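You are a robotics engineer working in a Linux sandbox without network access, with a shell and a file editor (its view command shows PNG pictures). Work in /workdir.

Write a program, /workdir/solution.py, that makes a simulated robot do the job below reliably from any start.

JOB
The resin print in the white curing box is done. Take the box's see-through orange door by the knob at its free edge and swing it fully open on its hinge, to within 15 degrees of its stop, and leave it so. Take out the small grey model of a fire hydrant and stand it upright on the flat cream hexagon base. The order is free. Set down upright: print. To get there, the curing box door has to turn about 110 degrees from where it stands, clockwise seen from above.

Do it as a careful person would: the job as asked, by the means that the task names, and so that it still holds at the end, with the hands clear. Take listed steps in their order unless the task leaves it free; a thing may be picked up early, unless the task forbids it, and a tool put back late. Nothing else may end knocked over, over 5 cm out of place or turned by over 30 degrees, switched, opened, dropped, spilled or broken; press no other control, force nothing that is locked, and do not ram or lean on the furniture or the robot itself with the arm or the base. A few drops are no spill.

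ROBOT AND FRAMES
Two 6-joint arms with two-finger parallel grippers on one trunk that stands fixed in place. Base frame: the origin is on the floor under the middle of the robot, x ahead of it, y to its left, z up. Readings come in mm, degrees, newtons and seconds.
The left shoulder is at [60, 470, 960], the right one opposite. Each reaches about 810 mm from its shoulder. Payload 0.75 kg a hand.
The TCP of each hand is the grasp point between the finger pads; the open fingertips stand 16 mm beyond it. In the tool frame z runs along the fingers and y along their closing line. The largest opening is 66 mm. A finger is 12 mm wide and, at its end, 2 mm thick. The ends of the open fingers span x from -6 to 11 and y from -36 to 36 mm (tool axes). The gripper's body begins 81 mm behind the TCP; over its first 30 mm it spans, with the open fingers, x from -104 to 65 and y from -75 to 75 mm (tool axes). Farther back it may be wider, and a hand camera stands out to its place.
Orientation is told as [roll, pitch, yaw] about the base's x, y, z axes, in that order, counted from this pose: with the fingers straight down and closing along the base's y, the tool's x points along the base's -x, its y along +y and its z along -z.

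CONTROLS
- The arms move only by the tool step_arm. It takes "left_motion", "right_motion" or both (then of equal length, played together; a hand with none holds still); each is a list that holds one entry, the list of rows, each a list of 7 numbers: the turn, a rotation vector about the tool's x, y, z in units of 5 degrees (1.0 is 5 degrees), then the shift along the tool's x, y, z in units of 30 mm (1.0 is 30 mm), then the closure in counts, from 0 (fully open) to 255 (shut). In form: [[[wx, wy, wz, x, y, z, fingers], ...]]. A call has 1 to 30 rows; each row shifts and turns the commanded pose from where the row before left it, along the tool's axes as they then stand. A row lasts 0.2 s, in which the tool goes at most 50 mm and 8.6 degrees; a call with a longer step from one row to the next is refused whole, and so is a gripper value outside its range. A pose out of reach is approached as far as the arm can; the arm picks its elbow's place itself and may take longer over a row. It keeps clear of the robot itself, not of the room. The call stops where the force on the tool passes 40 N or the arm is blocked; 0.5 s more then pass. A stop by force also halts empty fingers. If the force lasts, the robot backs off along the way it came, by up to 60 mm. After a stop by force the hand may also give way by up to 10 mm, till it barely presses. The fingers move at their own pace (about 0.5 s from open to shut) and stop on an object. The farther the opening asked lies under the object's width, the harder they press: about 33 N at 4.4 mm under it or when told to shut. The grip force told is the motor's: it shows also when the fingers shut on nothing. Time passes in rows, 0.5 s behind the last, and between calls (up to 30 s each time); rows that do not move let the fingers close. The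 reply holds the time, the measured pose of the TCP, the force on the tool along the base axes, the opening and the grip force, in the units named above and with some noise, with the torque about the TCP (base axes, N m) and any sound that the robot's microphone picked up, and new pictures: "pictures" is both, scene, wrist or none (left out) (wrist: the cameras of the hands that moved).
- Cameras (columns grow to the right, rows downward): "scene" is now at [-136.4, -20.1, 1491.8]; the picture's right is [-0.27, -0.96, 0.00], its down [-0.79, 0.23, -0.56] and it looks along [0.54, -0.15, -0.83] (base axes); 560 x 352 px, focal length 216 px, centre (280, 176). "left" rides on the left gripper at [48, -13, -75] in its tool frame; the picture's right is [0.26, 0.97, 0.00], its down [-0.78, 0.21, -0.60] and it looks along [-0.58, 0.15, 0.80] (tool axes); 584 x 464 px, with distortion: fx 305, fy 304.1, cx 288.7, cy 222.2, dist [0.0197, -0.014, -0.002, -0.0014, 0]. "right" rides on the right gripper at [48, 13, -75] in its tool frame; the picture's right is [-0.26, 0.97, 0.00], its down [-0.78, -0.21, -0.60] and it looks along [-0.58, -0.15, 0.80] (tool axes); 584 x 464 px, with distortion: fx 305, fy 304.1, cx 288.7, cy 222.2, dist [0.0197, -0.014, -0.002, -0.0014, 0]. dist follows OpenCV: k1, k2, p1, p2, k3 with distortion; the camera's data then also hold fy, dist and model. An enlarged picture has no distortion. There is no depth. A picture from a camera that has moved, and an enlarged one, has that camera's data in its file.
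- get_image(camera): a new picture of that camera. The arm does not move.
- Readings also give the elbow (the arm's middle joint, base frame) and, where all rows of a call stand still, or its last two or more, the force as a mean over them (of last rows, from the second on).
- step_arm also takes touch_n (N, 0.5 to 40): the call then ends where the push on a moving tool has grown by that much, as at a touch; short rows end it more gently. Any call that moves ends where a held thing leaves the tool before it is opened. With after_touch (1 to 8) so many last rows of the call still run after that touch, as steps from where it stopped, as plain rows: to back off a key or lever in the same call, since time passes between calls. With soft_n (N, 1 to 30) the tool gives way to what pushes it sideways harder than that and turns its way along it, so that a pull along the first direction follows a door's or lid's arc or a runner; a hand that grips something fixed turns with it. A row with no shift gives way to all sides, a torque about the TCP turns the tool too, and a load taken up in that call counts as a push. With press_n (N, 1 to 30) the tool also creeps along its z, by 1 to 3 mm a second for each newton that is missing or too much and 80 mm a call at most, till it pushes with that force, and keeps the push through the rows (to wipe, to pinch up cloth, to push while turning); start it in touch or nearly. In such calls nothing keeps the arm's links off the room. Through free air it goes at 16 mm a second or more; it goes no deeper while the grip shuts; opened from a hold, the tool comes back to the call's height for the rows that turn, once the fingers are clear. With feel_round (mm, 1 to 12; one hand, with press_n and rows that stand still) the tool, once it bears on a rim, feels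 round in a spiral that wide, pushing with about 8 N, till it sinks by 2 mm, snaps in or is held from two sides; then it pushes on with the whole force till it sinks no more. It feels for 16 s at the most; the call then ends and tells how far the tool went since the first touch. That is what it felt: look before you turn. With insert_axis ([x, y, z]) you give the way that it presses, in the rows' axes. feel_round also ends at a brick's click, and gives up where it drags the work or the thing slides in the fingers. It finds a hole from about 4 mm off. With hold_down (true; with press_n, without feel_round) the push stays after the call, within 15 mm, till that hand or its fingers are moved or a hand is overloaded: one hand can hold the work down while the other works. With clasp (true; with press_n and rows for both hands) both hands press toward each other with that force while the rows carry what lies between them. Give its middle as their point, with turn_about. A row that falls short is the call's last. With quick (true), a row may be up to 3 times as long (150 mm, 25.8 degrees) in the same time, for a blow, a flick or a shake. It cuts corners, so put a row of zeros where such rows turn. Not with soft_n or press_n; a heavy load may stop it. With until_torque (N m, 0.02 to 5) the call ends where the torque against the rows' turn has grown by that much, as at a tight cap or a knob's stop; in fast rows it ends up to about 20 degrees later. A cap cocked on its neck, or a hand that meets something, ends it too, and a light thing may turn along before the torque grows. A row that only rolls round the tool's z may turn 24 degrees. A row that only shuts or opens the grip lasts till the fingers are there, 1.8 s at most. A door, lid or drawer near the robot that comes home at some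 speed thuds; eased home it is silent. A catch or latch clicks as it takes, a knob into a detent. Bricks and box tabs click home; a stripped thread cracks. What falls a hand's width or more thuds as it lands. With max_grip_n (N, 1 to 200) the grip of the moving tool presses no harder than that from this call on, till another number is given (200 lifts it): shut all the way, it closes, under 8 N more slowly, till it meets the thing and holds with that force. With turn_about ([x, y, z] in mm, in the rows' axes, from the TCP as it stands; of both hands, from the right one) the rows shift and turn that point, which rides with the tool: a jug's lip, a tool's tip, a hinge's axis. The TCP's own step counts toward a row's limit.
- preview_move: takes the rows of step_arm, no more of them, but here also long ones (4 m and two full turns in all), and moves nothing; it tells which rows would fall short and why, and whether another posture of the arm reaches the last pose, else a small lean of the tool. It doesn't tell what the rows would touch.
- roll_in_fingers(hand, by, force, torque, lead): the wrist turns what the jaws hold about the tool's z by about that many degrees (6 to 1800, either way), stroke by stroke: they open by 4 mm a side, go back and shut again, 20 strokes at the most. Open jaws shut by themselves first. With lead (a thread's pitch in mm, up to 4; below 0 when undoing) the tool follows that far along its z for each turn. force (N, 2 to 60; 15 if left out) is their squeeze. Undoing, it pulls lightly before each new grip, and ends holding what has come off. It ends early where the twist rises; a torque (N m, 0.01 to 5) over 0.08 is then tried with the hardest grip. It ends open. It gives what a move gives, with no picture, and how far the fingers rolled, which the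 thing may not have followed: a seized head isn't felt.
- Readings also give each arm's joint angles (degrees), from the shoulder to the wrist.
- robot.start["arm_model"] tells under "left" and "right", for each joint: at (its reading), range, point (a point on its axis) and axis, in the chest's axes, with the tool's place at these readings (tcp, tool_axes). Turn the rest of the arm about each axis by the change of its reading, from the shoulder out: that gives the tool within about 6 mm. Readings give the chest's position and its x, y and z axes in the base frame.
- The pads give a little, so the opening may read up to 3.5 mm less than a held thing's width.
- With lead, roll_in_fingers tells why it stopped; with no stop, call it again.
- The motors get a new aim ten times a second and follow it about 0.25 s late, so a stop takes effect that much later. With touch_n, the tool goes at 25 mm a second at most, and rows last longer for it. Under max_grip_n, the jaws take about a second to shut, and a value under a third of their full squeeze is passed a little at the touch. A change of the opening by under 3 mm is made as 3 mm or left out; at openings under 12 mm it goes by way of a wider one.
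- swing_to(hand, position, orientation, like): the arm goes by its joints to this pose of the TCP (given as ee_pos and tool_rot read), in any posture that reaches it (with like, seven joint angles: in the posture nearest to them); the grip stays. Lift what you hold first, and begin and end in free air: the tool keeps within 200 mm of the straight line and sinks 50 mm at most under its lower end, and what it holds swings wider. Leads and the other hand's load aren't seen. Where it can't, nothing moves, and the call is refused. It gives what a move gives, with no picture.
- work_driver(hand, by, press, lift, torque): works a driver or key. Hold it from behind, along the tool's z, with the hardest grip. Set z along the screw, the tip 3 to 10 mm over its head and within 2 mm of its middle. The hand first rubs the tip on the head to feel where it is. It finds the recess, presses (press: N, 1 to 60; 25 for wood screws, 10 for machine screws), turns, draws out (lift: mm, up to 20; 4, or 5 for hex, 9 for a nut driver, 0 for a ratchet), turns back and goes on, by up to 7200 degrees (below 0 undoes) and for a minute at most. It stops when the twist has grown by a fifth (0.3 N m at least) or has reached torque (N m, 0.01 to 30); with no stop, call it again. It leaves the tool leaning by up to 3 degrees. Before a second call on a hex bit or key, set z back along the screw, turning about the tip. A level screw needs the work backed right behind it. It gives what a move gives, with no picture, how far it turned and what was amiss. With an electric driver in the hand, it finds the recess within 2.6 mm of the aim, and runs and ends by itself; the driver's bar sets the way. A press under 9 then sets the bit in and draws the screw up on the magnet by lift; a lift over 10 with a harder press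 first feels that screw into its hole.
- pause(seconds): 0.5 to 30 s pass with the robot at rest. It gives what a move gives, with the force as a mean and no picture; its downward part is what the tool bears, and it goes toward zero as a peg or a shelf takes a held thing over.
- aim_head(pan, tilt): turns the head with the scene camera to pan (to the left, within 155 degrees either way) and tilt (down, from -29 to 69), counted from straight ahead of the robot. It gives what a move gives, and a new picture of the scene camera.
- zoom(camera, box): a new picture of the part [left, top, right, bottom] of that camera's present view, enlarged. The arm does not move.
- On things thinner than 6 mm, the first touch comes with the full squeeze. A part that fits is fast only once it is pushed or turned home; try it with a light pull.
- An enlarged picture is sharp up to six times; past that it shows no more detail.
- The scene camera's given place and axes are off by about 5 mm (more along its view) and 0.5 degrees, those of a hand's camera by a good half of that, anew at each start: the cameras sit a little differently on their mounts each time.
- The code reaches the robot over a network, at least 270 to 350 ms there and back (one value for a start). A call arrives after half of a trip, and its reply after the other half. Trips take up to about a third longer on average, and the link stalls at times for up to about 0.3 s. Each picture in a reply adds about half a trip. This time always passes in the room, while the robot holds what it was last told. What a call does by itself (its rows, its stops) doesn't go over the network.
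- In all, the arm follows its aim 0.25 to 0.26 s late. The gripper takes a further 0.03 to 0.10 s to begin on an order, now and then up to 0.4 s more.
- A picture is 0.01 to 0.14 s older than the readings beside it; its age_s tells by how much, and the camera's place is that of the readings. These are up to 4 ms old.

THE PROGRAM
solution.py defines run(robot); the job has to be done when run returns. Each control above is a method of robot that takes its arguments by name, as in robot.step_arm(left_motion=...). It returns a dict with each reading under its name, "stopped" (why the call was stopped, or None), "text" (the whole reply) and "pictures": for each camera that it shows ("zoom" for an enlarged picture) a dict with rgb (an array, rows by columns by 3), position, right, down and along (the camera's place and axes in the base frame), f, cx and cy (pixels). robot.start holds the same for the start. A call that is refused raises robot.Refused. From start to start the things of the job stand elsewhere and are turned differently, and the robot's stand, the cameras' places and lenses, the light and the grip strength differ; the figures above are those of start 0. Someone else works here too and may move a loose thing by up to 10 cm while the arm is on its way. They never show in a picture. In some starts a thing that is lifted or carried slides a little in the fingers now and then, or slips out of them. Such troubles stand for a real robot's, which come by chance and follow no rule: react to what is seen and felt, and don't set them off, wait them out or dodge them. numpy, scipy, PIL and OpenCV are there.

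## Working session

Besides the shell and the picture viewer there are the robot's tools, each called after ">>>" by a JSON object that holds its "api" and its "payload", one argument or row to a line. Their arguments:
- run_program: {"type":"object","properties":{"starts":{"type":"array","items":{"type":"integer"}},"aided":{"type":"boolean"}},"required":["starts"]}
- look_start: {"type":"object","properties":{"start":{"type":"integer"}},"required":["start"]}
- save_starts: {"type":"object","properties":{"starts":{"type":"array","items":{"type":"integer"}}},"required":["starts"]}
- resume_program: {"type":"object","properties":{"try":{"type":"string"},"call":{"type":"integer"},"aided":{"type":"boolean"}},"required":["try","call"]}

Start 0 reads:
time_s: 0.0
left_ee_pos: [349.8, 53.7, 1008.8]
left_tool_rot: [0.8, 0.5, 0.0]
left_wrist_force: [0.4, -0.4, 0.4]
left_torque: [-0.02, -0.01, 0.01]
left_opening: 65.9
left_grasp_force: 0.1
left_joint angles: [55.1, 32.6, 0.0, 52.0, 0.0, 96.3, 55.1]
left_elbow: [181.1, 296.0, 1180.1]
right_ee_pos: [339.4, -245.0, 1077.1]
right_tool_rot: [-0.4, 0.4, 0.0]
right_wrist_force: [1.2, 0.4, -0.4]
right_torque: [0.0, 0.02, -0.01]
right_opening: 65.9
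right_grasp_force: 0.0
right_joint angles: [38.9, 0.3, 0.0, 86.4, 0.0, 93.8, 38.8]
right_elbow: [108.0, -432.0, 1260.0]
chest position: [0.2, -0.0, 959.9]
chest axes: [[1.0, -0.0002, 0.0], [0.0002, 1.0, 0.0], [0.0, 0.0, 1.0]]
head pan, tilt: [-15.9, 55.7]
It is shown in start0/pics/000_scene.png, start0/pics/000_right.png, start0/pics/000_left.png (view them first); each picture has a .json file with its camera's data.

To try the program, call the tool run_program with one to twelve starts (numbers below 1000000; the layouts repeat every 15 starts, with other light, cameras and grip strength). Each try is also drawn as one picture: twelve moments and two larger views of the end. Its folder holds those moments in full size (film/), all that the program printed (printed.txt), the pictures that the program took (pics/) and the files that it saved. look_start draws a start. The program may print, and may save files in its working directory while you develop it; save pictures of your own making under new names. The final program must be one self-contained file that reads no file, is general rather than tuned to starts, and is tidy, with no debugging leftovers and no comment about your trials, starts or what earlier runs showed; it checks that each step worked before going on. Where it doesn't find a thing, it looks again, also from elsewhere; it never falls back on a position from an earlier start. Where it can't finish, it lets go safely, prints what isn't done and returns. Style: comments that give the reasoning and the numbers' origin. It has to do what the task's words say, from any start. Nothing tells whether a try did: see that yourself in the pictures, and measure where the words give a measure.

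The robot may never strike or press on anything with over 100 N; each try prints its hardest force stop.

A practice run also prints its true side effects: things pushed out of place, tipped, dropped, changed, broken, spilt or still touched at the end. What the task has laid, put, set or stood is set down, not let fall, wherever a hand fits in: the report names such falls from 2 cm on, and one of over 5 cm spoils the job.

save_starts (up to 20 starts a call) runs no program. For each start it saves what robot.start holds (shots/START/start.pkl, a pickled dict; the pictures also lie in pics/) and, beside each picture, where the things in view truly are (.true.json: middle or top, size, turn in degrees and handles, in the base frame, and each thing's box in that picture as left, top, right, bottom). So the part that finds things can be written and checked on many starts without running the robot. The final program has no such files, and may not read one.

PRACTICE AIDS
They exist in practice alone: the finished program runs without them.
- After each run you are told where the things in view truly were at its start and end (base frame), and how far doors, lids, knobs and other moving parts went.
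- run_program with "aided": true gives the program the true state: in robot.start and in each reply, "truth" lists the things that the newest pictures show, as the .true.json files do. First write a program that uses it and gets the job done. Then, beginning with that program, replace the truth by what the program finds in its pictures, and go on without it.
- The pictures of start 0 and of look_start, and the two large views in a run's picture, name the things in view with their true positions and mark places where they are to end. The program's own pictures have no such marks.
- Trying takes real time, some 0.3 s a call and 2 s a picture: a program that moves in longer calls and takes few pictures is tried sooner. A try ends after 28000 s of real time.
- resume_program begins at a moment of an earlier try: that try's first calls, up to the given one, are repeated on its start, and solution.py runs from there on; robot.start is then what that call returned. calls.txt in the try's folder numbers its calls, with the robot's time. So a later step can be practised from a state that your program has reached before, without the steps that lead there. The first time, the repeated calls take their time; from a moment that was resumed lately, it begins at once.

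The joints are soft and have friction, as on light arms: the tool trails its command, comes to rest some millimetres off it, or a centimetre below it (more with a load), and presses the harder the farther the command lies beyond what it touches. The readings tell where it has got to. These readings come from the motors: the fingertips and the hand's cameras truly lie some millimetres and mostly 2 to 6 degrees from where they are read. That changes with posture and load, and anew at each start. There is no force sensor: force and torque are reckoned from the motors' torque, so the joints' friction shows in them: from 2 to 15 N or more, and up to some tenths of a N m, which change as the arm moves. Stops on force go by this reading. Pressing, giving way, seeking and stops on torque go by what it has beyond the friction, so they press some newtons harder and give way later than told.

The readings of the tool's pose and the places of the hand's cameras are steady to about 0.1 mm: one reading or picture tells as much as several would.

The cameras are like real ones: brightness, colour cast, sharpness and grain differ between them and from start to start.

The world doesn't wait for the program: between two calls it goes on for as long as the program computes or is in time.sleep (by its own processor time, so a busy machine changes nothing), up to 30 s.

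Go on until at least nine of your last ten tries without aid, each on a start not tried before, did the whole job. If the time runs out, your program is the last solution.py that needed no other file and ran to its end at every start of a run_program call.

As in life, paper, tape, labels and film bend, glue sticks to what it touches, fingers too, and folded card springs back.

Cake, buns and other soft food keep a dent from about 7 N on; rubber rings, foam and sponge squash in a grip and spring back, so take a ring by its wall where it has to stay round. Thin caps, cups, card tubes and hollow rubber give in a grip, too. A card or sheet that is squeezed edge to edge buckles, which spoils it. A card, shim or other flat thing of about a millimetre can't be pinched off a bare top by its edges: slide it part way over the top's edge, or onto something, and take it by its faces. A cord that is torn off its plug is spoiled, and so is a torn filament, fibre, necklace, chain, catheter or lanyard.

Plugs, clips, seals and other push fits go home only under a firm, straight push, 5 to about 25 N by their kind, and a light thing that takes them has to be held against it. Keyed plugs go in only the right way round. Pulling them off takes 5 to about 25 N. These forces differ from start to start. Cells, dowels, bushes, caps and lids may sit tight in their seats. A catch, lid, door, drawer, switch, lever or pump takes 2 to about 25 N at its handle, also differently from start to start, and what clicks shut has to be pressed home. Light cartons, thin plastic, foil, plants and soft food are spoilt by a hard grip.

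```bash
cd /workdir; ls -laR . | head -50; cat start0/pics/*.json; nproc; python3 -V; python3 -c "import cv2, scipy, numpy; print(cv2.__version__, scipy.__version__, numpy.__version__)"
```

```text
.:
total 16
drwxr-xr-x  4 agent agent 4096 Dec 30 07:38 .
drwxr-xr-x 22 root  root  4096 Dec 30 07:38 ..
drwxr-xr-x  2 agent agent 4096 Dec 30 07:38 pics
drwxr-xr-x  3 agent agent 4096 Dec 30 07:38 start0

./pics:
total 8
drwxr-xr-x 2 agent agent 4096 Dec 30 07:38 .
drwxr-xr-x 4 agent agent 4096 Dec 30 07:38 ..

./start0:
total 12
drwxr-xr-x 3 agent agent 4096 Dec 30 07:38 .
drwxr-xr-x 4 agent agent 4096 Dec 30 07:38 ..
drwxr-xr-x 2 agent agent 4096 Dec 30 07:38 pics

./start0/pics:
total 1116
drwxr-xr-x 2 agent agent   4096 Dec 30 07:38 .
drwxr-xr-x 3 agent agent   4096 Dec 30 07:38 ..
-rw-r--r-- 1 agent agent    272 Jan  1  1970 000_left.json
-rw-r--r-- 1 agent agent 336002 Jan  1  1970 000_left.png
-rw-r--r-- 1 agent agent    276 Jan  1  1970 000_right.json
-rw-r--r-- 1 agent agent 434414 Jan  1  1970 000_right.png
-rw-r--r-- 1 agent agent    198 Jan  1  1970 000_scene.json
-rw-r--r-- 1 agent agent 343988 Jan  1  1970 000_scene.png
{"position": [303.1, 39.9, 1083.5], "right": [-0.2549, 0.9669, 0.016], "down": [0.7812, 0.1961, 0.5927], "along": [0.5699, 0.1636, -0.8053], "f": 305.0, "cx": 288.7, "cy": 222.2, "fy": 304.1, "dist": [0.0197, -0.014, -0.002, -0.0014, 0], "model": "radial", "age_s": 0.113}{"position": [291.3, -231.3, 1151.6], "right": [0.2562, 0.9666, -0.007], "down": [0.7795, -0.2023, 0.5928], "along": [0.5715, -0.1573, -0.8053], "f": 305.0, "cx": 288.7, "cy": 222.2, "fy": 304.1, "dist": [0.0197, -0.014, -0.002, -0.0014, 0], "model": "radial", "age_s": 0.112}{"position": [-136.4, -20.1, 1491.8], "right": [-0.2747, -0.9615, 0.0], "down": [-0.7944, 0.2269, -0.5635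], "along": [0.5418, -0.1548, -0.8261], "f": 215.7, "cx": 280.0, "cy": 176.0, "age_s": 0.136}2
Python 3.13.15
4.12.0 1.16.1 2.3.5
```

View /workdir/start0/pics/000_scene.png

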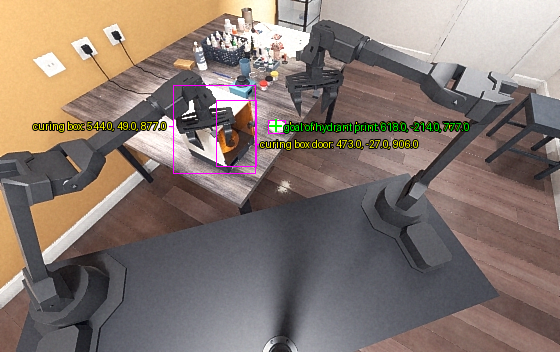

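View /workdir/start0/pics/000_right.png

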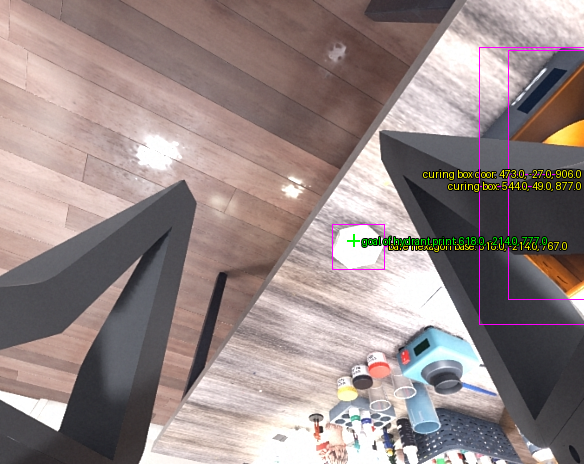

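View /workdir/start0/pics/000_left.png

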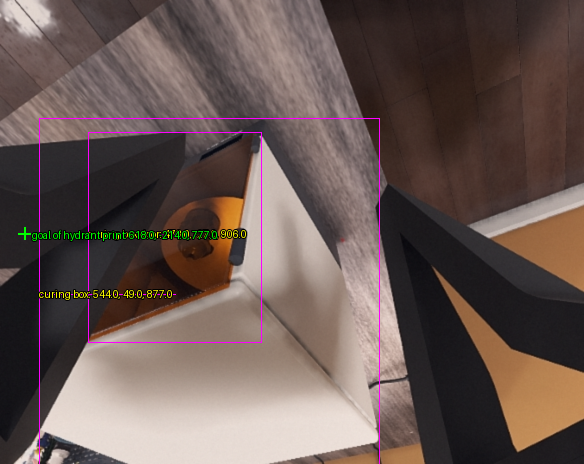

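>>> {"api": "save_starts", "payload": {
  "starts": [0,1,2,3,4,5,6,7,8,9,10,11,12,13,14]
}}

```text
shots/0: start.pkl, pics/000_scene.true.json, pics/000_right.true.json, pics/000_left.true.json
shots/1: start.pkl, pics/000_scene.true.json, pics/000_right.true.json, pics/000_left.true.json
shots/2: start.pkl, pics/000_scene.true.json, pics/000_right.true.json, pics/000_left.true.json
shots/3: start.pkl, pics/000_scene.true.json, pics/000_right.true.json, pics/000_left.true.json
shots/4: start.pkl, pics/000_scene.true.json, pics/000_right.true.json, pics/000_left.true.json
shots/5: start.pkl, pics/000_scene.true.json, pics/000_right.true.json, pics/000_left.true.json
shots/6: start.pkl, pics/000_scene.true.json, pics/000_right.true.json, pics/000_left.true.json
shots/7: start.pkl, pics/000_scene.true.json, pics/000_right.true.json, pics/000_left.true.json
shots/8: start.pkl, pics/000_scene.true.json, pics/000_right.true.json, pics/000_left.true.json
shots/9: start.pkl, pics/000_scene.true.json, pics/000_right.true.json, pics/000_left.true.json
shots/10: start.pkl, pics/000_scene.true.json, pics/000_right.true.json, pics/000_left.true.json
shots/11: start.pkl, pics/000_scene.true.json, pics/000_right.true.json, pics/000_left.true.json
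shots/12: start.pkl, pics/000_scene.true.json, pics/000_right.true.json, pics/000_left.true.json
start 13: the simulator could not run this start; take another
shots/14: start.pkl, pics/000_scene.true.json, pics/000_right.true.json, pics/000_left.true.json
```

>>> {"api": "look_start", "payload": {
  "start": 1
}}

```text
time_s: 0.0
left_ee_pos: [350.0, 55.3, 1008.7]
left_tool_rot: [0.7, 0.5, 0.0]
left_wrist_force: [1.2, -0.8, 1.3]
left_torque: [0.1, 0.07, -0.02]
left_opening: 66.0
left_grasp_force: 0.0
left_joint angles: [55.0, 32.2, 0.0, 52.8, 0.0, 95.9, 55.0]
left_elbow: [181.0, 298.0, 1182.0]
right_ee_pos: [375.3, -293.2, 1036.7]
right_tool_rot: [-0.2, 0.5, 0.1]
right_wrist_force: [-0.7, -0.3, 0.4]
right_torque: [-0.01, 0.06, -0.03]
right_opening: 66.0
right_grasp_force: 0.0
right_joint angles: [29.2, 1.0, 0.0, 93.3, 0.1, 86.3, 29.1]
right_elbow: [116.0, -439.2, 1259.0]
chest position: [-0.0, -0.0, 960.1]
chest axes: [[1.0, -0.0002, 0.0], [0.0002, 1.0, 0.0], [0.0, 0.0, 1.0]]
head pan, tilt: [-22.4, 42.1]
pictures: runs/002_start1/pics/000_scene.png, runs/002_start1/pics/000_right.png, runs/002_start1/pics/000_left.png
```

```bash
cd /workdir; cat shots/0/pics/000_scene.true.json; echo; cat shots/0/pics/000_left.true.json; echo;  cat shots/0/pics/000_right.true.json; echo; python3 -c "
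import pickle,pprint
s=pickle.load(open('shots/0/start.pkl','rb'))
for k,v in s.items():
    if k=='pictures':
        for c,p in v.items(): print(c,{a:(b if a!='rgb' else b.shape) for a,b in p.items()})
    else: print(k, repr(v))
"
```

```text
{"time_s": 0.0, "things": [{"name": "curing box door", "centre": [473.0, -27.0, 906.0], "handles": [[511.0, -95.0, 905.0]], "moves": "turns", "axis": [0.0, 0.0, -1.0], "pivot": [401.0, 46.0, 900.0], "now": 0.0, "shut_open": [0.0, 110.0], "box": [216, 100, 256, 166]}, {"name": "bare hexagon base", "centre": [618.0, -214.0, 767.0], "size": [84.0, 73.0, 14.0], "yaw": -30.0, "tilt": 0, "foot_top_z": [760.0, 774.0], "box": [268, 120, 285, 133]}, {"name": "curing box", "centre": [544.0, 49.0, 877.0], "size": [201.0, 200.0, 235.0], "yaw": 45.0, "tilt": 0, "foot_top_z": [760.0, 995.0], "box": [173, 85, 255, 173]}]}
{"time_s": 0.0, "things": [{"name": "curing box door", "centre": [473.0, -27.0, 906.0], "handles": [[511.0, -95.0, 905.0]], "moves": "turns", "axis": [0.0, 0.0, -1.0], "pivot": [401.0, 46.0, 900.0], "now": 0.0, "shut_open": [0.0, 110.0], "box": [88, 132, 261, 342]}, {"name": "bare hexagon base", "centre": [618.0, -214.0, 767.0], "size": [84.0, 73.0, 14.0], "yaw": -30.0, "tilt": 0, "foot_top_z": [760.0, 774.0]}, {"name": "curing box", "centre": [544.0, 49.0, 877.0], "size": [201.0, 200.0, 235.0], "yaw": 45.0, "tilt": 0, "foot_top_z": [760.0, 995.0], "box": [39, 118, 379, 470]}]}
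{"time_s": 0.0, "things": [{"name": "curing box door", "centre": [473.0, -27.0, 906.0], "handles": [[511.0, -95.0, 905.0]], "moves": "turns", "axis": [0.0, 0.0, -1.0], "pivot": [401.0, 46.0, 900.0], "now": 0.0, "shut_open": [0.0, 110.0], "box": [508, 50, 602, 299]}, {"name": "bare hexagon base", "centre": [618.0, -214.0, 767.0], "size": [84.0, 73.0, 14.0], "yaw": -30.0, "tilt": 0, "foot_top_z": [760.0, 774.0], "box": [332, 224, 384, 269]}, {"name": "curing box", "centre": [544.0, 49.0, 877.0], "size": [201.0, 200.0, 235.0], "yaw": 45.0, "tilt": 0, "foot_top_z": [760.0, 995.0], "box": [479, 47, 602, 324]}]}
stopped None
text 'time_s: 0.0\nleft_ee_pos: [349.8, 53.7, 1008.8]\nleft_tool_rot: [0.8, 0.5, 0.0]\nleft_wrist_force: [0.4, -0.4, 0.4]\nleft_torque: [-0.02, -0.01, 0.01]\nleft_opening: 65.9\nleft_grasp_force: 0.1\nleft_joint angles: [55.1, 32.6, 0.0, 52.0, 0.0, 96.3, 55.1]\nleft_elbow: [181.1, 296.0, 1180.1]\nright_ee_pos: [339.4, -245.0, 1077.1]\nright_tool_rot: [-0.4, 0.4, 0.0]\nright_wrist_force: [1.2, 0.4, -0.4]\nright_torque: [0.0, 0.02, -0.01]\nright_opening: 65.9\nright_grasp_force: 0.0\nright_joint angles: [38.9, 0.3, 0.0, 86.4, 0.0, 93.8, 38.8]\nright_elbow: [108.0, -432.0, 1260.0]\nchest position: [0.2, -0.0, 959.9]\nchest axes: [[1.0, -0.0002, 0.0], [0.0002, 1.0, 0.0], [0.0, 0.0, 1.0]]\nhead pan, tilt: [-15.9, 55.7]'
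time_s 0.0
left_ee_pos [349.8, 53.7, 1008.8]
left_tool_rot [0.8, 0.5, 0.0]
left_wrist_force [0.4, -0.4, 0.4]
left_torque [-0.02, -0.01, 0.01]
left_opening 65.9
left_grasp_force 0.1
left_joint angles [55.1, 32.6, 0.0, 52.0, 0.0, 96.3, 55.1]
left_elbow [181.1, 296.0, 1180.1]
right_ee_pos [339.4, -245.0, 1077.1]
right_tool_rot [-0.4, 0.4, 0.0]
right_wrist_force [1.2, 0.4, -0.4]
right_torque [0.0, 0.02, -0.01]
right_opening 65.9
right_grasp_force 0.0
right_joint angles [38.9, 0.3, 0.0, 86.4, 0.0, 93.8, 38.8]
right_elbow [108.0, -432.0, 1260.0]
chest position [0.2, -0.0, 959.9]
chest axes [[1.0, -0.0002, 0.0], [0.0002, 1.0, 0.0], [0.0, 0.0, 1.0]]
head pan, tilt [-15.9, 55.7]
scene {'position': array([-136.4,  -20.1, 1491.8]), 'right': array([-0.2747, -0.9615,  0.    ]), 'down': array([-0.7944,  0.2269, -0.5635]), 'along': array([ 0.5418, -0.1548, -0.8261]), 'f': 215.7, 'cx': 280.0, 'cy': 176.0, 'age_s': 0.136, 'rgb': (352, 560, 3)}
right {'position': array([ 291.3, -231.3, 1151.6]), 'right': array([ 0.2562,  0.9666, -0.007 ]), 'down': array([ 0.7795, -0.2023,  0.5928]), 'along': array([ 0.5715, -0.1573, -0.8053]), 'f': 305.0, 'cx': 288.7, 'cy': 222.2, 'fy': 304.1, 'dist': array([ 0.0197, -0.014 , -0.002 , -0.0014,  0.    ]), 'model': 'radial', 'age_s': 0.112, 'rgb': (464, 584, 3)}
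left {'position': array([ 303.1,   39.9, 1083.5]), 'right': array([-0.2549,  0.9669,  0.016 ]), 'down': array([0.7812, 0.1961, 0.5927]), 'along': array([ 0.5699,  0.1636, -0.8053]), 'f': 305.0, 'cx': 288.7, 'cy': 222.2, 'fy': 304.1, 'dist': array([ 0.0197, -0.014 , -0.002 , -0.0014,  0.    ]), 'model': 'radial', 'age_s': 0.113, 'rgb': (464, 584, 3)}
arm_model {'left': {'at': [55.15, 32.64, 0.0, 52.0, 0.02, 96.31, 55.07], 'range': [[-175.0, 175.0], [-104.0, 70.0], [0.0, 0.0], [2.0, 178.0], [-175.0, 175.0], [-105.0, 126.0], [-175.0, 175.0]], 'point': [[60.0, 470.0, -48.1], [60.0, 470.0, 0.0], [60.0, 470.0, 0.0], [181.1, 296.0, 220.5], [294.9, 132.6, 239.1], [351.8, 50.9, 248.5], [350.8, 52.3, 143.7]], 'axis': [[0.0, 0.0, -1.0], [0.8207, 0.5714, 0.0], [0.0, 0.0, 0.0], [0.8207, 0.5714, 0.0], [-0.5689, 0.8171, -0.0933], [0.8207, 0.5714, -0.0004], [0.0099, -0.0135, 0.9999]], 'slides': [False, False, False, False, False, False, False], 'tcp': [349.9, 53.6, 48.8], 'tool_axes': [[-1.0, 0.0005, 0.0091], [0.0006, 0.9999, 0.0135], [-0.0091, 0.0135, -0.9999]]}, 'right': {'at': [38.88, 0.34, 0.0, 86.4, -0.02, 93.82, 38.8], 'range': [[-175.0, 175.0], [-104.0, 70.0], [0.0, 0.0], [2.0, 178.0], [-175.0, 175.0], [-105.0, 126.0], [-175.0, 175.0]], 'point': [[60.0, -470.0, -48.0], [60.0, -470.0, 0.0], [60.0, -470.0, 0.0], [107.7, -431.5, 299.6], [263.2, -306.2, 311.0], [340.9, -243.5, 316.7], [340.1, -244.2, 212.0]], 'axis': [[0.0, 0.0, 1.0], [-0.6278, 0.7784, 0.0], [0.0, 0.0, 0.0], [-0.6278, 0.7784, 0.0], [0.7772, 0.6267, 0.0569], [-0.6277, 0.7784, -0.0003], [-0.0073, -0.0064, -1.0]], 'slides': [False, False, False, False, False, False, False], 'tcp': [339.5, -244.8, 117.0], 'tool_axes': [[-1.0, -0.0006, 0.0065], [-0.0006, 1.0, -0.0063], [-0.0065, -0.0064, -1.0]]}}
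```

```bash
cd /workdir; python3 -c "
import json,glob,pickle
for i in list(range(13))+[14]:
    s=pickle.load(open(f'shots/{i}/start.pkl','rb'))
    print('==',i, s['left_ee_pos'], s['right_ee_pos'], s['head pan, tilt'], s['pictures']['scene']['position'], s['pictures']['scene']['f'],s['pictures']['scene']['rgb'].shape, s['pictures']['left']['f'], s['pictures']['left']['rgb'].shape, s['chest position'])
    seen={}
    for c in ['scene','left','right']:
        t=json.load(open(f'shots/{i}/pics/000_{c}.true.json'))
        for o in (t if isinstance(t,list) else t.get('things',t)):
            seen.setdefault(o['name'],o)
    for n,o in seen.items(): print('  ',{k:v for k,v in o.items() if k!='box'})
"
```

```text
== 0 [349.8, 53.7, 1008.8] [339.4, -245.0, 1077.1] [-15.9, 55.7] [-136.4  -20.1 1491.8] 215.7 (352, 560, 3) 305.0 (464, 584, 3) [0.2, -0.0, 959.9]
   {'name': 'curing box door', 'centre': [473.0, -27.0, 906.0], 'handles': [[511.0, -95.0, 905.0]], 'moves': 'turns', 'axis': [0.0, 0.0, -1.0], 'pivot': [401.0, 46.0, 900.0], 'now': 0.0, 'shut_open': [0.0, 110.0]}
   {'name': 'bare hexagon base', 'centre': [618.0, -214.0, 767.0], 'size': [84.0, 73.0, 14.0], 'yaw': -30.0, 'tilt': 0, 'foot_top_z': [760.0, 774.0]}
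   {'name': 'curing box', 'centre': [544.0, 49.0, 877.0], 'size': [201.0, 200.0, 235.0], 'yaw': 45.0, 'tilt': 0, 'foot_top_z': [760.0, 995.0]}
== 1 [350.0, 55.3, 1008.7] [375.3, -293.2, 1036.7] [-22.4, 42.1] [-127.3  -32.8 1510.8] 274.4 (352, 560, 3) 305.0 (464, 584, 3) [-0.0, -0.0, 960.1]
   {'name': 'curing box door', 'centre': [509.0, -63.0, 906.0], 'handles': [[546.0, -130.0, 905.0]], 'moves': 'turns', 'axis': [0.0, 0.0, -1.0], 'pivot': [436.0, 11.0, 900.0], 'now': 0.0, 'shut_open': [0.0, 110.0]}
   {'name': 'bare hexagon base', 'centre': [725.0, -289.0, 767.0], 'size': [84.0, 73.0, 14.0], 'yaw': -119.0, 'tilt': 0, 'foot_top_z': [760.0, 774.0]}
   {'name': 'curing box', 'centre': [580.0, 14.0, 877.0], 'size': [201.0, 200.0, 235.0], 'yaw': 45.0, 'tilt': 0, 'foot_top_z': [760.0, 995.0]}
== 2 [276.4, 88.8, 1059.2] [334.5, -116.0, 1050.6] [-18.2, 49.7] [-131.4  -24.8 1499.8] 270.3 (352, 560, 3) 305.0 (464, 584, 3) [0.1, 0.0, 960.0]
   {'name': 'curing box door', 'centre': [465.0, -4.0, 906.0], 'handles': [[444.0, -78.0, 905.0]], 'moves': 'turns', 'axis': [0.0, 0.0, -1.0], 'pivot': [466.0, 99.0, 900.0], 'now': 0.0, 'shut_open': [0.0, 110.0]}
   {'name': 'bare hexagon base', 'centre': [512.0, -172.0, 767.0], 'size': [84.0, 73.0, 14.0], 'yaw': -169.0, 'tilt': 0, 'foot_top_z': [760.0, 774.0]}
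   {'name': 'start key', 'centre': [470.0, -60.0, 793.0], 'handles': [[468.0, -60.0, 793.0]], 'moves': 'slides', 'axis': [1.0, 0.0, 0.0], 'now': -0.0, 'shut_open': [0.0, 2.0]}
   {'name': 'curing box', 'centre': [570.0, 0.0, 877.0], 'size': [201.0, 200.0, 235.0], 'yaw': 0.0, 'tilt': 0, 'foot_top_z': [760.0, 995.0]}
   {'name': 'rough round base', 'centre': [660.0, -195.0, 764.0], 'size': [51.0, 51.0, 9.0], 'yaw': 0.0, 'tilt': 0, 'foot_top_z': [760.0, 769.0]}
== 3 [345.4, 78.2, 1010.1] [293.2, -199.0, 1128.8] [5.9, 46.1] [-124.5    8.5 1504.9] 263.5 (352, 560, 3) 305.0 (464, 584, 3) [-0.1, 0.1, 960.2]
   {'name': 'curing box door', 'centre': [509.0, -63.0, 906.0], 'handles': [[546.0, -130.0, 905.0]], 'moves': 'turns', 'axis': [0.0, 0.0, -1.0], 'pivot': [436.0, 11.0, 900.0], 'now': 0.0, 'shut_open': [0.0, 110.0]}
   {'name': 'bare hexagon base', 'centre': [660.0, -188.0, 767.0], 'size': [84.0, 73.0, 14.0], 'yaw': -44.0, 'tilt': 0, 'foot_top_z': [760.0, 774.0]}
   {'name': 'curing box', 'centre': [580.0, 14.0, 877.0], 'size': [201.0, 200.0, 235.0], 'yaw': 45.0, 'tilt': 0, 'foot_top_z': [760.0, 995.0]}
   {'name': 'start key', 'centre': [551.0, -99.0, 793.0], 'handles': [[550.0, -101.0, 793.0]], 'moves': 'slides', 'axis': [0.71, 0.71, 0.0], 'now': -0.0, 'shut_open': [0.0, 2.0]}
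== 4 [340.9, 96.2, 1010.3] [349.8, -230.3, 1037.2] [0.1, 45.7] [-1.2370e+02  2.0000e-01  1.5055e+03] 212.1 (352, 560, 3) 305.0 (464, 584, 3) [0.1, -0.1, 960.1]
   {'name': 'curing box door', 'centre': [438.0, 8.0, 906.0], 'handles': [[475.0, -59.0, 905.0]], 'moves': 'turns', 'axis': [0.0, 0.0, -1.0], 'pivot': [366.0, 81.0, 900.0], 'now': 0.0, 'shut_open': [0.0, 110.0]}
   {'name': 'bare hexagon base', 'centre': [669.0, -267.0, 767.0], 'size': [84.0, 73.0, 14.0], 'yaw': -21.0, 'tilt': 0, 'foot_top_z': [760.0, 774.0]}
   {'name': 'curing box', 'centre': [509.0, 84.0, 877.0], 'size': [201.0, 200.0, 235.0], 'yaw': 45.0, 'tilt': 0, 'foot_top_z': [760.0, 995.0]}
   {'name': 'start key', 'centre': [481.0, -29.0, 793.0], 'handles': [[479.0, -30.0, 793.0]], 'moves': 'slides', 'axis': [0.71, 0.71, 0.0], 'now': -0.0, 'shut_open': [0.0, 2.0]}
== 5 [342.4, 91.1, 1010.0] [355.0, -265.2, 1061.8] [12.9, 54.4] [-134.1   16.6 1493.5] 236.0 (352, 560, 3) 305.0 (464, 584, 3) [-0.1, -0.0, 960.0]
   {'name': 'curing box door', 'centre': [509.0, -63.0, 906.0], 'handles': [[546.0, -130.0, 905.0]], 'moves': 'turns', 'axis': [0.0, 0.0, -1.0], 'pivot': [436.0, 11.0, 900.0], 'now': 0.0, 'shut_open': [0.0, 110.0]}
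   {'name': 'bare hexagon base', 'centre': [624.0, -200.0, 767.0], 'size': [84.0, 73.0, 14.0], 'yaw': 117.0, 'tilt': 0, 'foot_top_z': [760.0, 774.0]}
   {'name': 'curing box', 'centre': [580.0, 14.0, 877.0], 'size': [201.0, 200.0, 235.0], 'yaw': 45.0, 'tilt': 0, 'foot_top_z': [760.0, 995.0]}
== 6 [385.4, 629.4, 993.8] [320.9, -268.4, 1113.9] [-25.8, 59.9] [-145.3  -29.8 1486.6] 209.4 (352, 560, 3) 305.0 (464, 584, 3) [0.0, -0.0, 960.1]
   {'name': 'curing box door', 'centre': [465.0, -104.0, 906.0], 'handles': [[444.0, -178.0, 905.0]], 'moves': 'turns', 'axis': [0.0, 0.0, -1.0], 'pivot': [466.0, -1.0, 900.0], 'now': 0.0, 'shut_open': [0.0, 110.0]}
   {'name': 'bare hexagon base', 'centre': [506.0, -349.0, 767.0], 'size': [84.0, 73.0, 14.0], 'yaw': 138.0, 'tilt': 0, 'foot_top_z': [760.0, 774.0]}
   {'name': 'curing box', 'centre': [570.0, -100.0, 877.0], 'size': [201.0, 200.0, 235.0], 'yaw': 0.0, 'tilt': 0, 'foot_top_z': [760.0, 995.0]}
== 7 [280.2, 75.4, 1058.0] [303.3, -183.2, 1076.5] [-14.0, 53.2] [-133.2  -18.5 1495.1] 224.0 (352, 560, 3) 305.0 (464, 584, 3) [0.1, -0.1, 960.1]
   {'name': 'curing box door', 'centre': [544.0, -27.0, 906.0], 'handles': [[581.0, -95.0, 905.0]], 'moves': 'turns', 'axis': [0.0, 0.0, -1.0], 'pivot': [472.0, 46.0, 900.0], 'now': 0.0, 'shut_open': [0.0, 110.0]}
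   {'name': 'bare hexagon base', 'centre': [702.0, -229.0, 767.0], 'size': [84.0, 73.0, 14.0], 'yaw': -72.0, 'tilt': 0, 'foot_top_z': [760.0, 774.0]}
   {'name': 'curing box', 'centre': [615.0, 49.0, 877.0], 'size': [201.0, 200.0, 235.0], 'yaw': 45.0, 'tilt': 0, 'foot_top_z': [760.0, 995.0]}
   {'name': 'start key', 'centre': [587.0, -64.0, 793.0], 'handles': [[585.0, -65.0, 793.0]], 'moves': 'slides', 'axis': [0.71, 0.71, 0.0], 'now': -0.0, 'shut_open': [0.0, 2.0]}
== 8 [347.3, 66.7, 1009.9] [334.6, -251.5, 1049.2] [-6.3, 51.5] [-129.7   -8.5 1497.3] 228.9 (352, 560, 3) 305.0 (464, 584, 3) [0.0, -0.0, 960.1]
   {'name': 'curing box door', 'centre': [473.0, -27.0, 906.0], 'handles': [[511.0, -95.0, 905.0]], 'moves': 'turns', 'axis': [0.0, 0.0, -1.0], 'pivot': [401.0, 46.0, 900.0], 'now': 0.0, 'shut_open': [0.0, 110.0]}
   {'name': 'bare hexagon base', 'centre': [514.0, -161.0, 767.0], 'size': [84.0, 73.0, 14.0], 'yaw': 22.0, 'tilt': 0, 'foot_top_z': [760.0, 774.0]}
   {'name': 'curing box', 'centre': [544.0, 49.0, 877.0], 'size': [201.0, 200.0, 235.0], 'yaw': 45.0, 'tilt': 0, 'foot_top_z': [760.0, 995.0]}
== 9 [340.2, 99.1, 1009.6] [357.9, -273.4, 1098.6] [4.2, 55.2] [-133.3    5.4 1492.5] 248.6 (352, 560, 3) 305.0 (464, 584, 3) [-0.1, -0.1, 960.3]
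   {'name': 'curing box door', 'centre': [473.0, -27.0, 906.0], 'handles': [[511.0, -95.0, 905.0]], 'moves': 'turns', 'axis': [0.0, 0.0, -1.0], 'pivot': [401.0, 46.0, 900.0], 'now': 0.0, 'shut_open': [0.0, 110.0]}
   {'name': 'bare hexagon base', 'centre': [622.0, -263.0, 767.0], 'size': [84.0, 73.0, 14.0], 'yaw': 133.0, 'tilt': 0, 'foot_top_z': [760.0, 774.0]}
   {'name': 'curing box', 'centre': [544.0, 49.0, 877.0], 'size': [201.0, 200.0, 235.0], 'yaw': 45.0, 'tilt': 0, 'foot_top_z': [760.0, 995.0]}
   {'name': 'curing plate', 'centre': [544.0, 49.0, 821.0], 'moves': 'turns', 'axis': [0.0, 0.0, 1.0], 'pivot': [544.0, 49.0, 820.0], 'now': 0.0, 'shut_open': [0.0, 360.0]}
   {'name': 'start key', 'centre': [516.0, -64.0, 793.0], 'handles': [[515.0, -65.0, 793.0]], 'moves': 'slides', 'axis': [0.71, 0.71, 0.0], 'now': -0.0, 'shut_open': [0.0, 2.0]}
== 10 [320.8, 150.7, 1011.1] [363.1, -207.4, 1040.2] [4.2, 38.6] [-118.5    6.4 1516.2] 221.0 (352, 560, 3) 305.0 (464, 584, 3) [-0.2, -0.0, 960.1]
   {'name': 'curing box door', 'centre': [473.0, 43.0, 906.0], 'handles': [[511.0, -24.0, 905.0]], 'moves': 'turns', 'axis': [0.0, 0.0, -1.0], 'pivot': [401.0, 117.0, 900.0], 'now': 0.0, 'shut_open': [0.0, 110.0]}
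   {'name': 'bare hexagon base', 'centre': [624.0, -184.0, 767.0], 'size': [84.0, 73.0, 14.0], 'yaw': 26.0, 'tilt': 0, 'foot_top_z': [760.0, 774.0]}
   {'name': 'curing box', 'centre': [544.0, 120.0, 877.0], 'size': [201.0, 200.0, 235.0], 'yaw': 45.0, 'tilt': 0, 'foot_top_z': [760.0, 995.0]}
== 11 [283.9, 60.1, 1071.5] [361.8, -209.6, 1042.4] [-18.5, 40.7] [-124.3  -27.7 1512.9] 228.3 (352, 560, 3) 305.0 (464, 584, 3) [-0.1, -0.2, 959.9]
   {'name': 'curing box door', 'centre': [515.0, -54.0, 906.0], 'handles': [[494.0, -128.0, 905.0]], 'moves': 'turns', 'axis': [0.0, 0.0, -1.0], 'pivot': [516.0, 49.0, 900.0], 'now': 0.0, 'shut_open': [0.0, 110.0]}
   {'name': 'bare hexagon base', 'centre': [602.0, -325.0, 767.0], 'size': [84.0, 73.0, 14.0], 'yaw': -162.0, 'tilt': 0, 'foot_top_z': [760.0, 774.0]}
   {'name': 'start key', 'centre': [520.0, -110.0, 793.0], 'handles': [[518.0, -110.0, 793.0]], 'moves': 'slides', 'axis': [1.0, 0.0, 0.0], 'now': -0.0, 'shut_open': [0.0, 2.0]}
   {'name': 'curing box', 'centre': [620.0, -50.0, 877.0], 'size': [201.0, 200.0, 235.0], 'yaw': 0.0, 'tilt': 0, 'foot_top_z': [760.0, 995.0]}
   {'name': 'rough round base', 'centre': [710.0, -245.0, 764.0], 'size': [51.0, 51.0, 9.0], 'yaw': 0.0, 'tilt': 0, 'foot_top_z': [760.0, 769.0]}
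== 12 [282.0, 70.9, 1048.2] [384.7, -239.3, 1052.7] [1.7, 50.6] [-128.3    2.3 1498.7] 263.1 (352, 560, 3) 305.0 (464, 584, 3) [0.0, -0.1, 960.1]
   {'name': 'curing box door', 'centre': [509.0, -63.0, 906.0], 'handles': [[546.0, -130.0, 905.0]], 'moves': 'turns', 'axis': [0.0, 0.0, -1.0], 'pivot': [436.0, 11.0, 900.0], 'now': 0.0, 'shut_open': [0.0, 110.0]}
   {'name': 'bare hexagon base', 'centre': [646.0, -168.0, 767.0], 'size': [84.0, 73.0, 14.0], 'yaw': 105.0, 'tilt': 0, 'foot_top_z': [760.0, 774.0]}
   {'name': 'curing box', 'centre': [580.0, 14.0, 877.0], 'size': [201.0, 200.0, 235.0], 'yaw': 45.0, 'tilt': 0, 'foot_top_z': [760.0, 995.0]}
== 14 [344.0, 83.8, 1009.5] [427.8, -307.5, 1038.9] [-17.4, 50.3] [-131.6  -23.6 1499. ] 277.7 (352, 560, 3) 305.0 (464, 584, 3) [-0.2, 0.2, 960.0]
   {'name': 'curing box door', 'centre': [473.0, -27.0, 906.0], 'handles': [[511.0, -95.0, 905.0]], 'moves': 'turns', 'axis': [0.0, 0.0, -1.0], 'pivot': [401.0, 46.0, 900.0], 'now': 0.0, 'shut_open': [0.0, 110.0]}
   {'name': 'bare hexagon base', 'centre': [693.0, -337.0, 767.0], 'size': [84.0, 73.0, 14.0], 'yaw': -106.0, 'tilt': 0, 'foot_top_z': [760.0, 774.0]}
   {'name': 'curing box', 'centre': [544.0, 49.0, 877.0], 'size': [201.0, 200.0, 235.0], 'yaw': 45.0, 'tilt': 0, 'foot_top_z': [760.0, 995.0]}
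   {'name': 'start key', 'centre': [516.0, -64.0, 793.0], 'handles': [[515.0, -65.0, 793.0]], 'moves': 'slides', 'axis': [0.71, 0.71, 0.0], 'now': -0.0, 'shut_open': [0.0, 2.0]}
```

```bash
cd /workdir; mkdir -p tmp; python3 -c "
import pickle,numpy as np,cv2
ids=list(range(13))+[14]
ims=[]
for i in ids:
    s=pickle.load(open(f'shots/{i}/start.pkl','rb'))
    im=s['pictures']['scene']['rgb'][:,:,::-1].copy()
    cv2.putText(im,str(i),(5,20),0,0.7,(0,255,0),2)
    ims.append(im)
ims.append(ims[0]*0)
cv2.imwrite('tmp/scenes_a.png',np.vstack([np.hstack(ims[r*3:r*3+3]) for r in range(3)]))
cv2.imwrite('tmp/scenes_b.png',np.vstack([np.hstack(ims[r*3:r*3+3]) for r in range(3,5)]))
"
```

```text
(no output)
```

View /workdir/tmp/scenes_a.png

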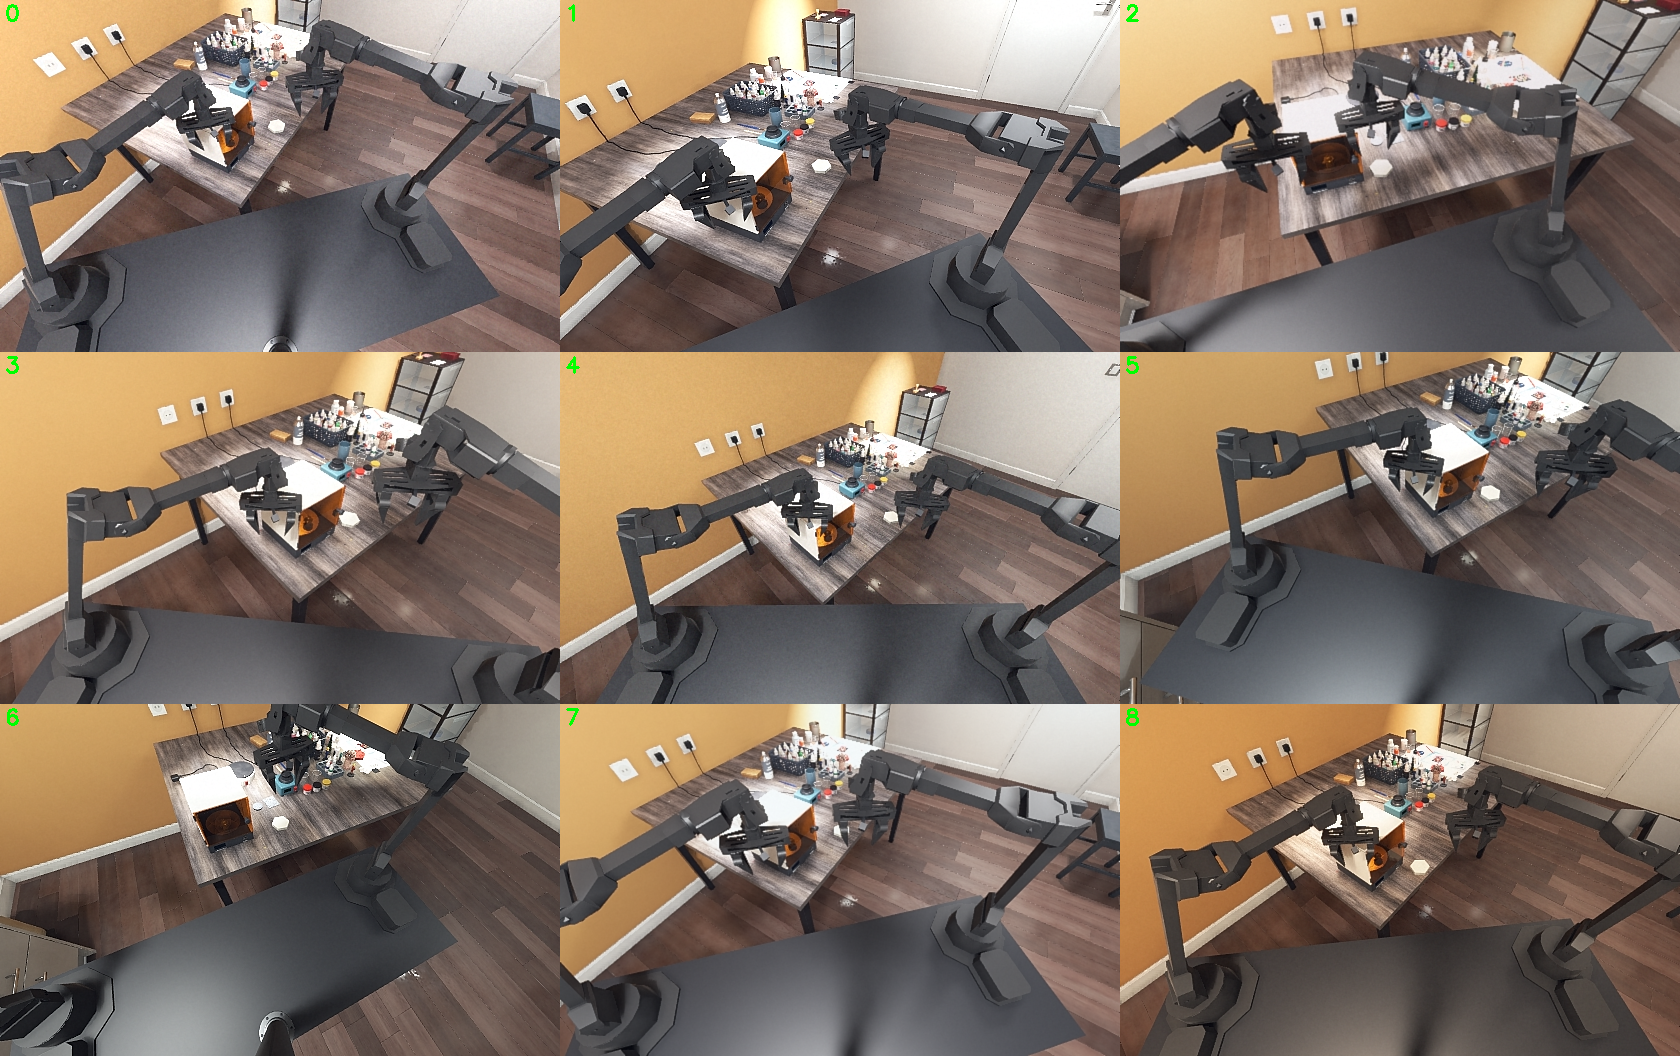

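View /workdir/tmp/scenes_b.png

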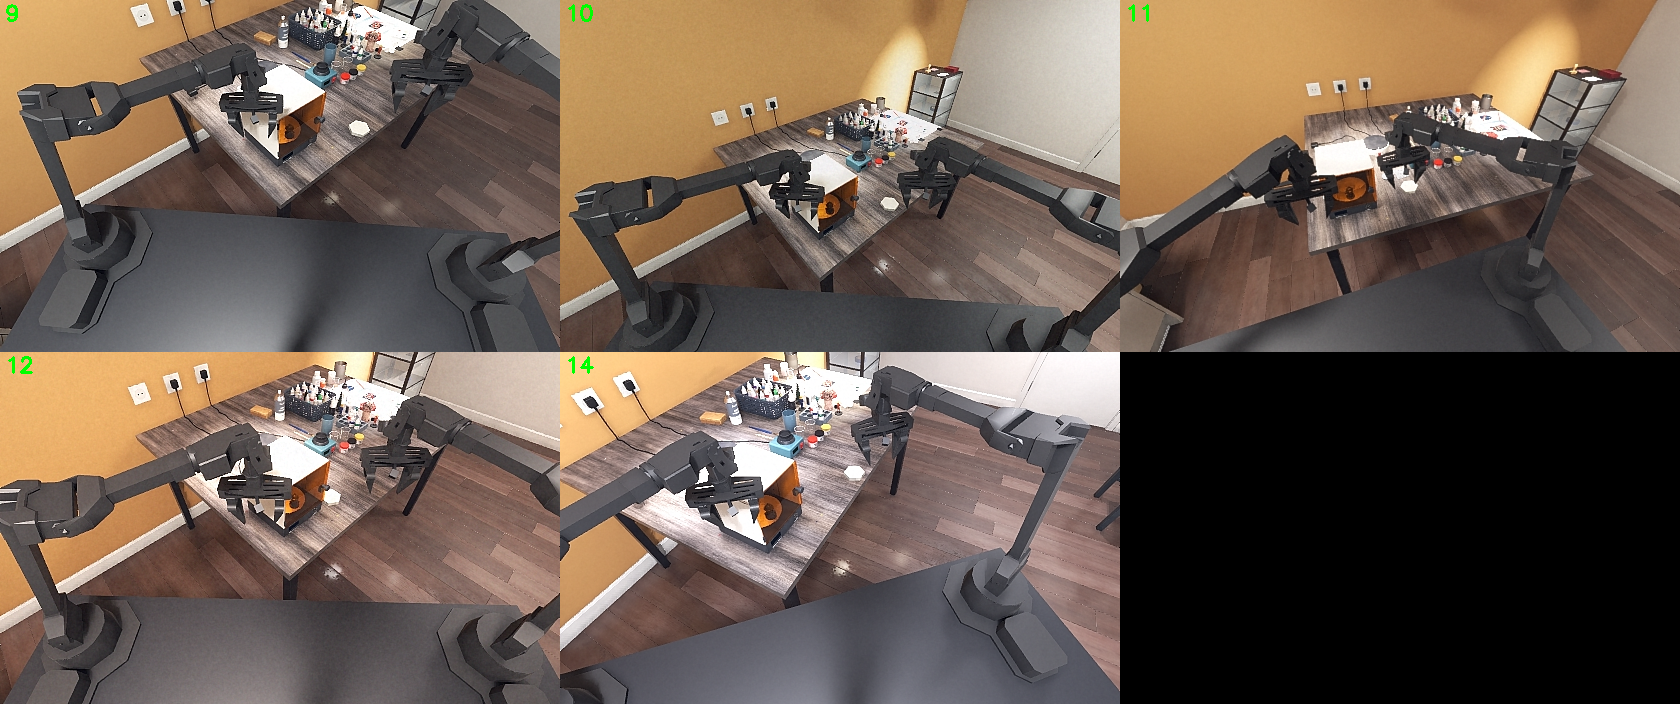

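```bash
cd /workdir; cat > lib0.py <<'EOF'
import numpy as np, cv2, pickle
from scipy.spatial.transform import Rotation as Rot
R0=np.diag([-1.,1,-1])
def rpy2R(r): return Rot.from_euler('xyz',r,degrees=True).as_matrix()@R0
def R2rpy(R): return [float(v) for v in Rot.from_matrix(R@R0).as_euler('xyz',degrees=True)]
def Rz(a): return Rot.from_euler('z',a,degrees=True).as_matrix()
def handR(heading,tilt,roll=0):
    return Rz(heading)@Rot.from_euler('y',-(90-tilt),degrees=True).as_matrix()@R0@Rz(roll)
def proj(p,X):
    d=np.array(X,float)-p['position']
    return np.array([p['cx']+p['f']*(d@p['right'])/(d@p['along']),p['cy']+p['f']*(d@p['down'])/(d@p['along'])])
def truth(r,name):
    t=r['truth']
    t=t['things'] if isinstance(t,dict) else t
    for o in t:
        if o['name']==name: return o
EOF
cat lib0.py > solution.py; cat >> solution.py <<'EOF'
def run(robot):
    s=robot.start
    print(s['truth'])
    box=truth(s,'curing box'); c=np.array(box['centre']); yaw=box['yaw']
    r=robot.swing_to(hand='left',position=[300,450,1100],orientation=[0,0,0]); print(r['text'])
    r=robot.swing_to(hand='right',position=[300,-450,1100],orientation=[0,0,0]); print(r['text'])
    r=robot.aim_head(pan=0,tilt=42); print(r['text']); print(r.keys())
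    p=r['pictures']['scene']; u=proj(p,c); h=p['f']*0.22
    r=robot.zoom(camera='scene',box=[int(u[0]-h*1.59),int(u[1]-h),int(u[0]+h*1.59),int(u[1]+h)]); print(r['text']); print({k:(v if k!='rgb' else v.shape) for k,v in r['pictures']['zoom'].items()})
    h=p['f']*0.13
    r=robot.zoom(camera='scene',box=[int(u[0]-h),int(u[1]-h),int(u[0]+h),int(u[1]+h)]); print({k:(v if k!='rgb' else v.shape) for k,v in r['pictures']['zoom'].items()})
    for off,tilt,roll in [((-250,-30,60),30,0),((-200,-30,0),20,170)]:
        P=c+Rz(yaw)@np.array(off); R=handR(yaw+(0 if yaw>20 else 15),tilt,roll)
        try:
            r=robot.swing_to(hand='right',position=list(P),orientation=R2rpy(R)); print(P,R2rpy(R)); print(r['text'])
        except robot.Refused as e:
            print('refused',e); continue
        r=robot.get_image(camera='right'); print(r['truth'])
        r=robot.get_image(camera='scene'); p=r['pictures']['scene']
        u=proj(p,P-R[:,2]*80); h=p['f']*0.25
        r=robot.zoom(camera='scene',box=[int(u[0]-h*1.59),int(u[1]-h),int(u[0]+h*1.59),int(u[1]+h)])
EOF
```

```text
(no output)
```

>>> {"api": "run_program", "payload": {
  "starts": [0],
  "aided": true
}}

```text
start 0: the program ran to its end; ended at 16 s after 13 calls; force stops 0; side effects: none; picture: runs/003_start0/film.png
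truly, at the start (base frame, mm): curing box door middle [473.0, -27.0, 906.0], turned to 0.0 degrees (shut 0.0, open 110.0); bare hexagon base middle [618.0, -214.0, 767.0], turned -30.0 degrees; curing box middle [544.0, 49.0, 877.0], turned 45.0 degrees
truly, at the end (base frame, mm): curing box door middle [473.0, -27.0, 906.0], turned to 0.0 degrees (shut 0.0, open 110.0); bare hexagon base middle [618.0, -214.0, 767.0], turned -30.0 degrees; start key middle [516.0, -64.0, 793.0], slid to -0.0 (shut 0.0, open 2.0); curing box middle [544.0, 49.0, 877.0], turned 45.0 degrees; rough round base middle [746.0, -25.0, 764.0], turned 45.0 degrees; unpainted plaque middle [803.0, -74.0, 762.0], turned -39.0 degrees
truly, parts that move: curing box door turns from 0 (shut) to 110 (open) degrees: 0 at the start, 0 to 0 on the way, 0 at the end; start key slides from 0 (shut) to 2 (open) mm: -0 at the start, -0 to -0 on the way, -0 at the end
, 'centre': [618.0, -214.0, 767.0], 'size': [84.0, 73.0, 14.0], 'yaw': -30.0, 'tilt': 0, 'foot_top_z': [760.0, 774.0]}, {'name': 'start key', 'centre': [516.0, -64.0, 793.0], 'handles': [[515.0, -65.0, 793.0]], 'moves': 'slides', 'axis': [0.71, 0.71, 0.0], 'now': -0.0, 'shut_open': [0.0, 2.0]}, {'name': 'curing box', 'centre': [544.0, 49.0, 877.0], 'size': [201.0, 200.0, 235.0], 'yaw': 45.0, 'tilt': 0, 'foot_top_z': [760.0, 995.0]}, {'name': 'rough round base', 'centre': [746.0, -25.0, 764.0], 'size': [51.0, 51.0, 9.0], 'yaw': 45.0, 'tilt': 0, 'foot_top_z': [760.0, 769.0]}, {'name': 'unpainted plaque', 'centre': [803.0, -74.0, 762.0], 'size': [61.0, 74.0, 4.0], 'yaw': -39.0, 'tilt': 0, 'foot_top_z': [760.0, 764.0]}]
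[ 423.7918472  -113.63455967  877.        ] [25.505550260982567, 67.73125550470313, -107.72683044319635]
time_s: 14.5
left_ee_pos: [302.2, 450.1, 1094.3]
left_tool_rot: [0.1, 1.2, -0.1]
left_wrist_force: [6.6, -1.9, 2.5]
left_torque: [0.04, -0.16, 0.01]
left_opening: 65.9
left_grasp_force: 0.1
left_joint angles: [4.7, -20.8, 0.0, 104.6, 0.0, 97.5, 4.6]
left_elbow: [9.1, 473.9, 1262.1]
right_ee_pos: [420.7, -116.9, 871.0]
right_tool_rot: [24.8, 66.6, -108.3]
right_wrist_force: [-8.1, -7.7, 8.0]
right_torque: [-0.27, 0.31, -0.08]
right_opening: 65.9
right_grasp_force: 0.0
right_joint angles: [44.0, 24.5, 0.0, 127.7, -1.5, -41.1, 170.4]
right_elbow: [188.0, -346.0, 1208.0]
chest position: [0.2, -0.0, 959.9]
chest axes: [[1.0, 0.0, 0.0], [0.0, 1.0, 0.0], [0.0, 0.0, 1.0]]
head pan, tilt: [-0.1, 42.0]
[{'name': 'curing box door', 'centre': [473.0, -27.0, 906.0], 'handles': [[511.0, -95.0, 905.0]], 'moves': 'turns', 'axis': [0.0, 0.0, -1.0], 'pivot': [401.0, 46.0, 900.0], 'now': 0.0, 'shut_open': [0.0, 110.0]}, {'name': 'bare hexagon base', 'centre': [618.0, -214.0, 767.0], 'size': [84.0, 73.0, 14.0], 'yaw': -30.0, 'tilt': 0, 'foot_top_z': [760.0, 774.0]}, {'name': 'start key', 'centre': [516.0, -64.0, 793.0], 'handles': [[515.0, -65.0, 793.0]], 'moves': 'slides', 'axis': [0.71, 0.71, 0.0], 'now': -0.0, 'shut_open': [0.0, 2.0]}, {'name': 'curing box', 'centre': [544.0, 49.0, 877.0], 'size': [201.0, 200.0, 235.0], 'yaw': 45.0, 'tilt': 0, 'foot_top_z': [760.0, 995.0]}, {'name': 'rough round base', 'centre': [746.0, -25.0, 764.0], 'size': [51.0, 51.0, 9.0], 'yaw': 45.0, 'tilt': 0, 'foot_top_z': [760.0, 769.0]}, {'name': 'unpainted plaque', 'centre': [803.0, -74.0, 762.0], 'size': [61.0, 74.0, 4.0], 'yaw': -39.0, 'tilt': 0, 'foot_top_z': [760.0, 764.0]}]
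```

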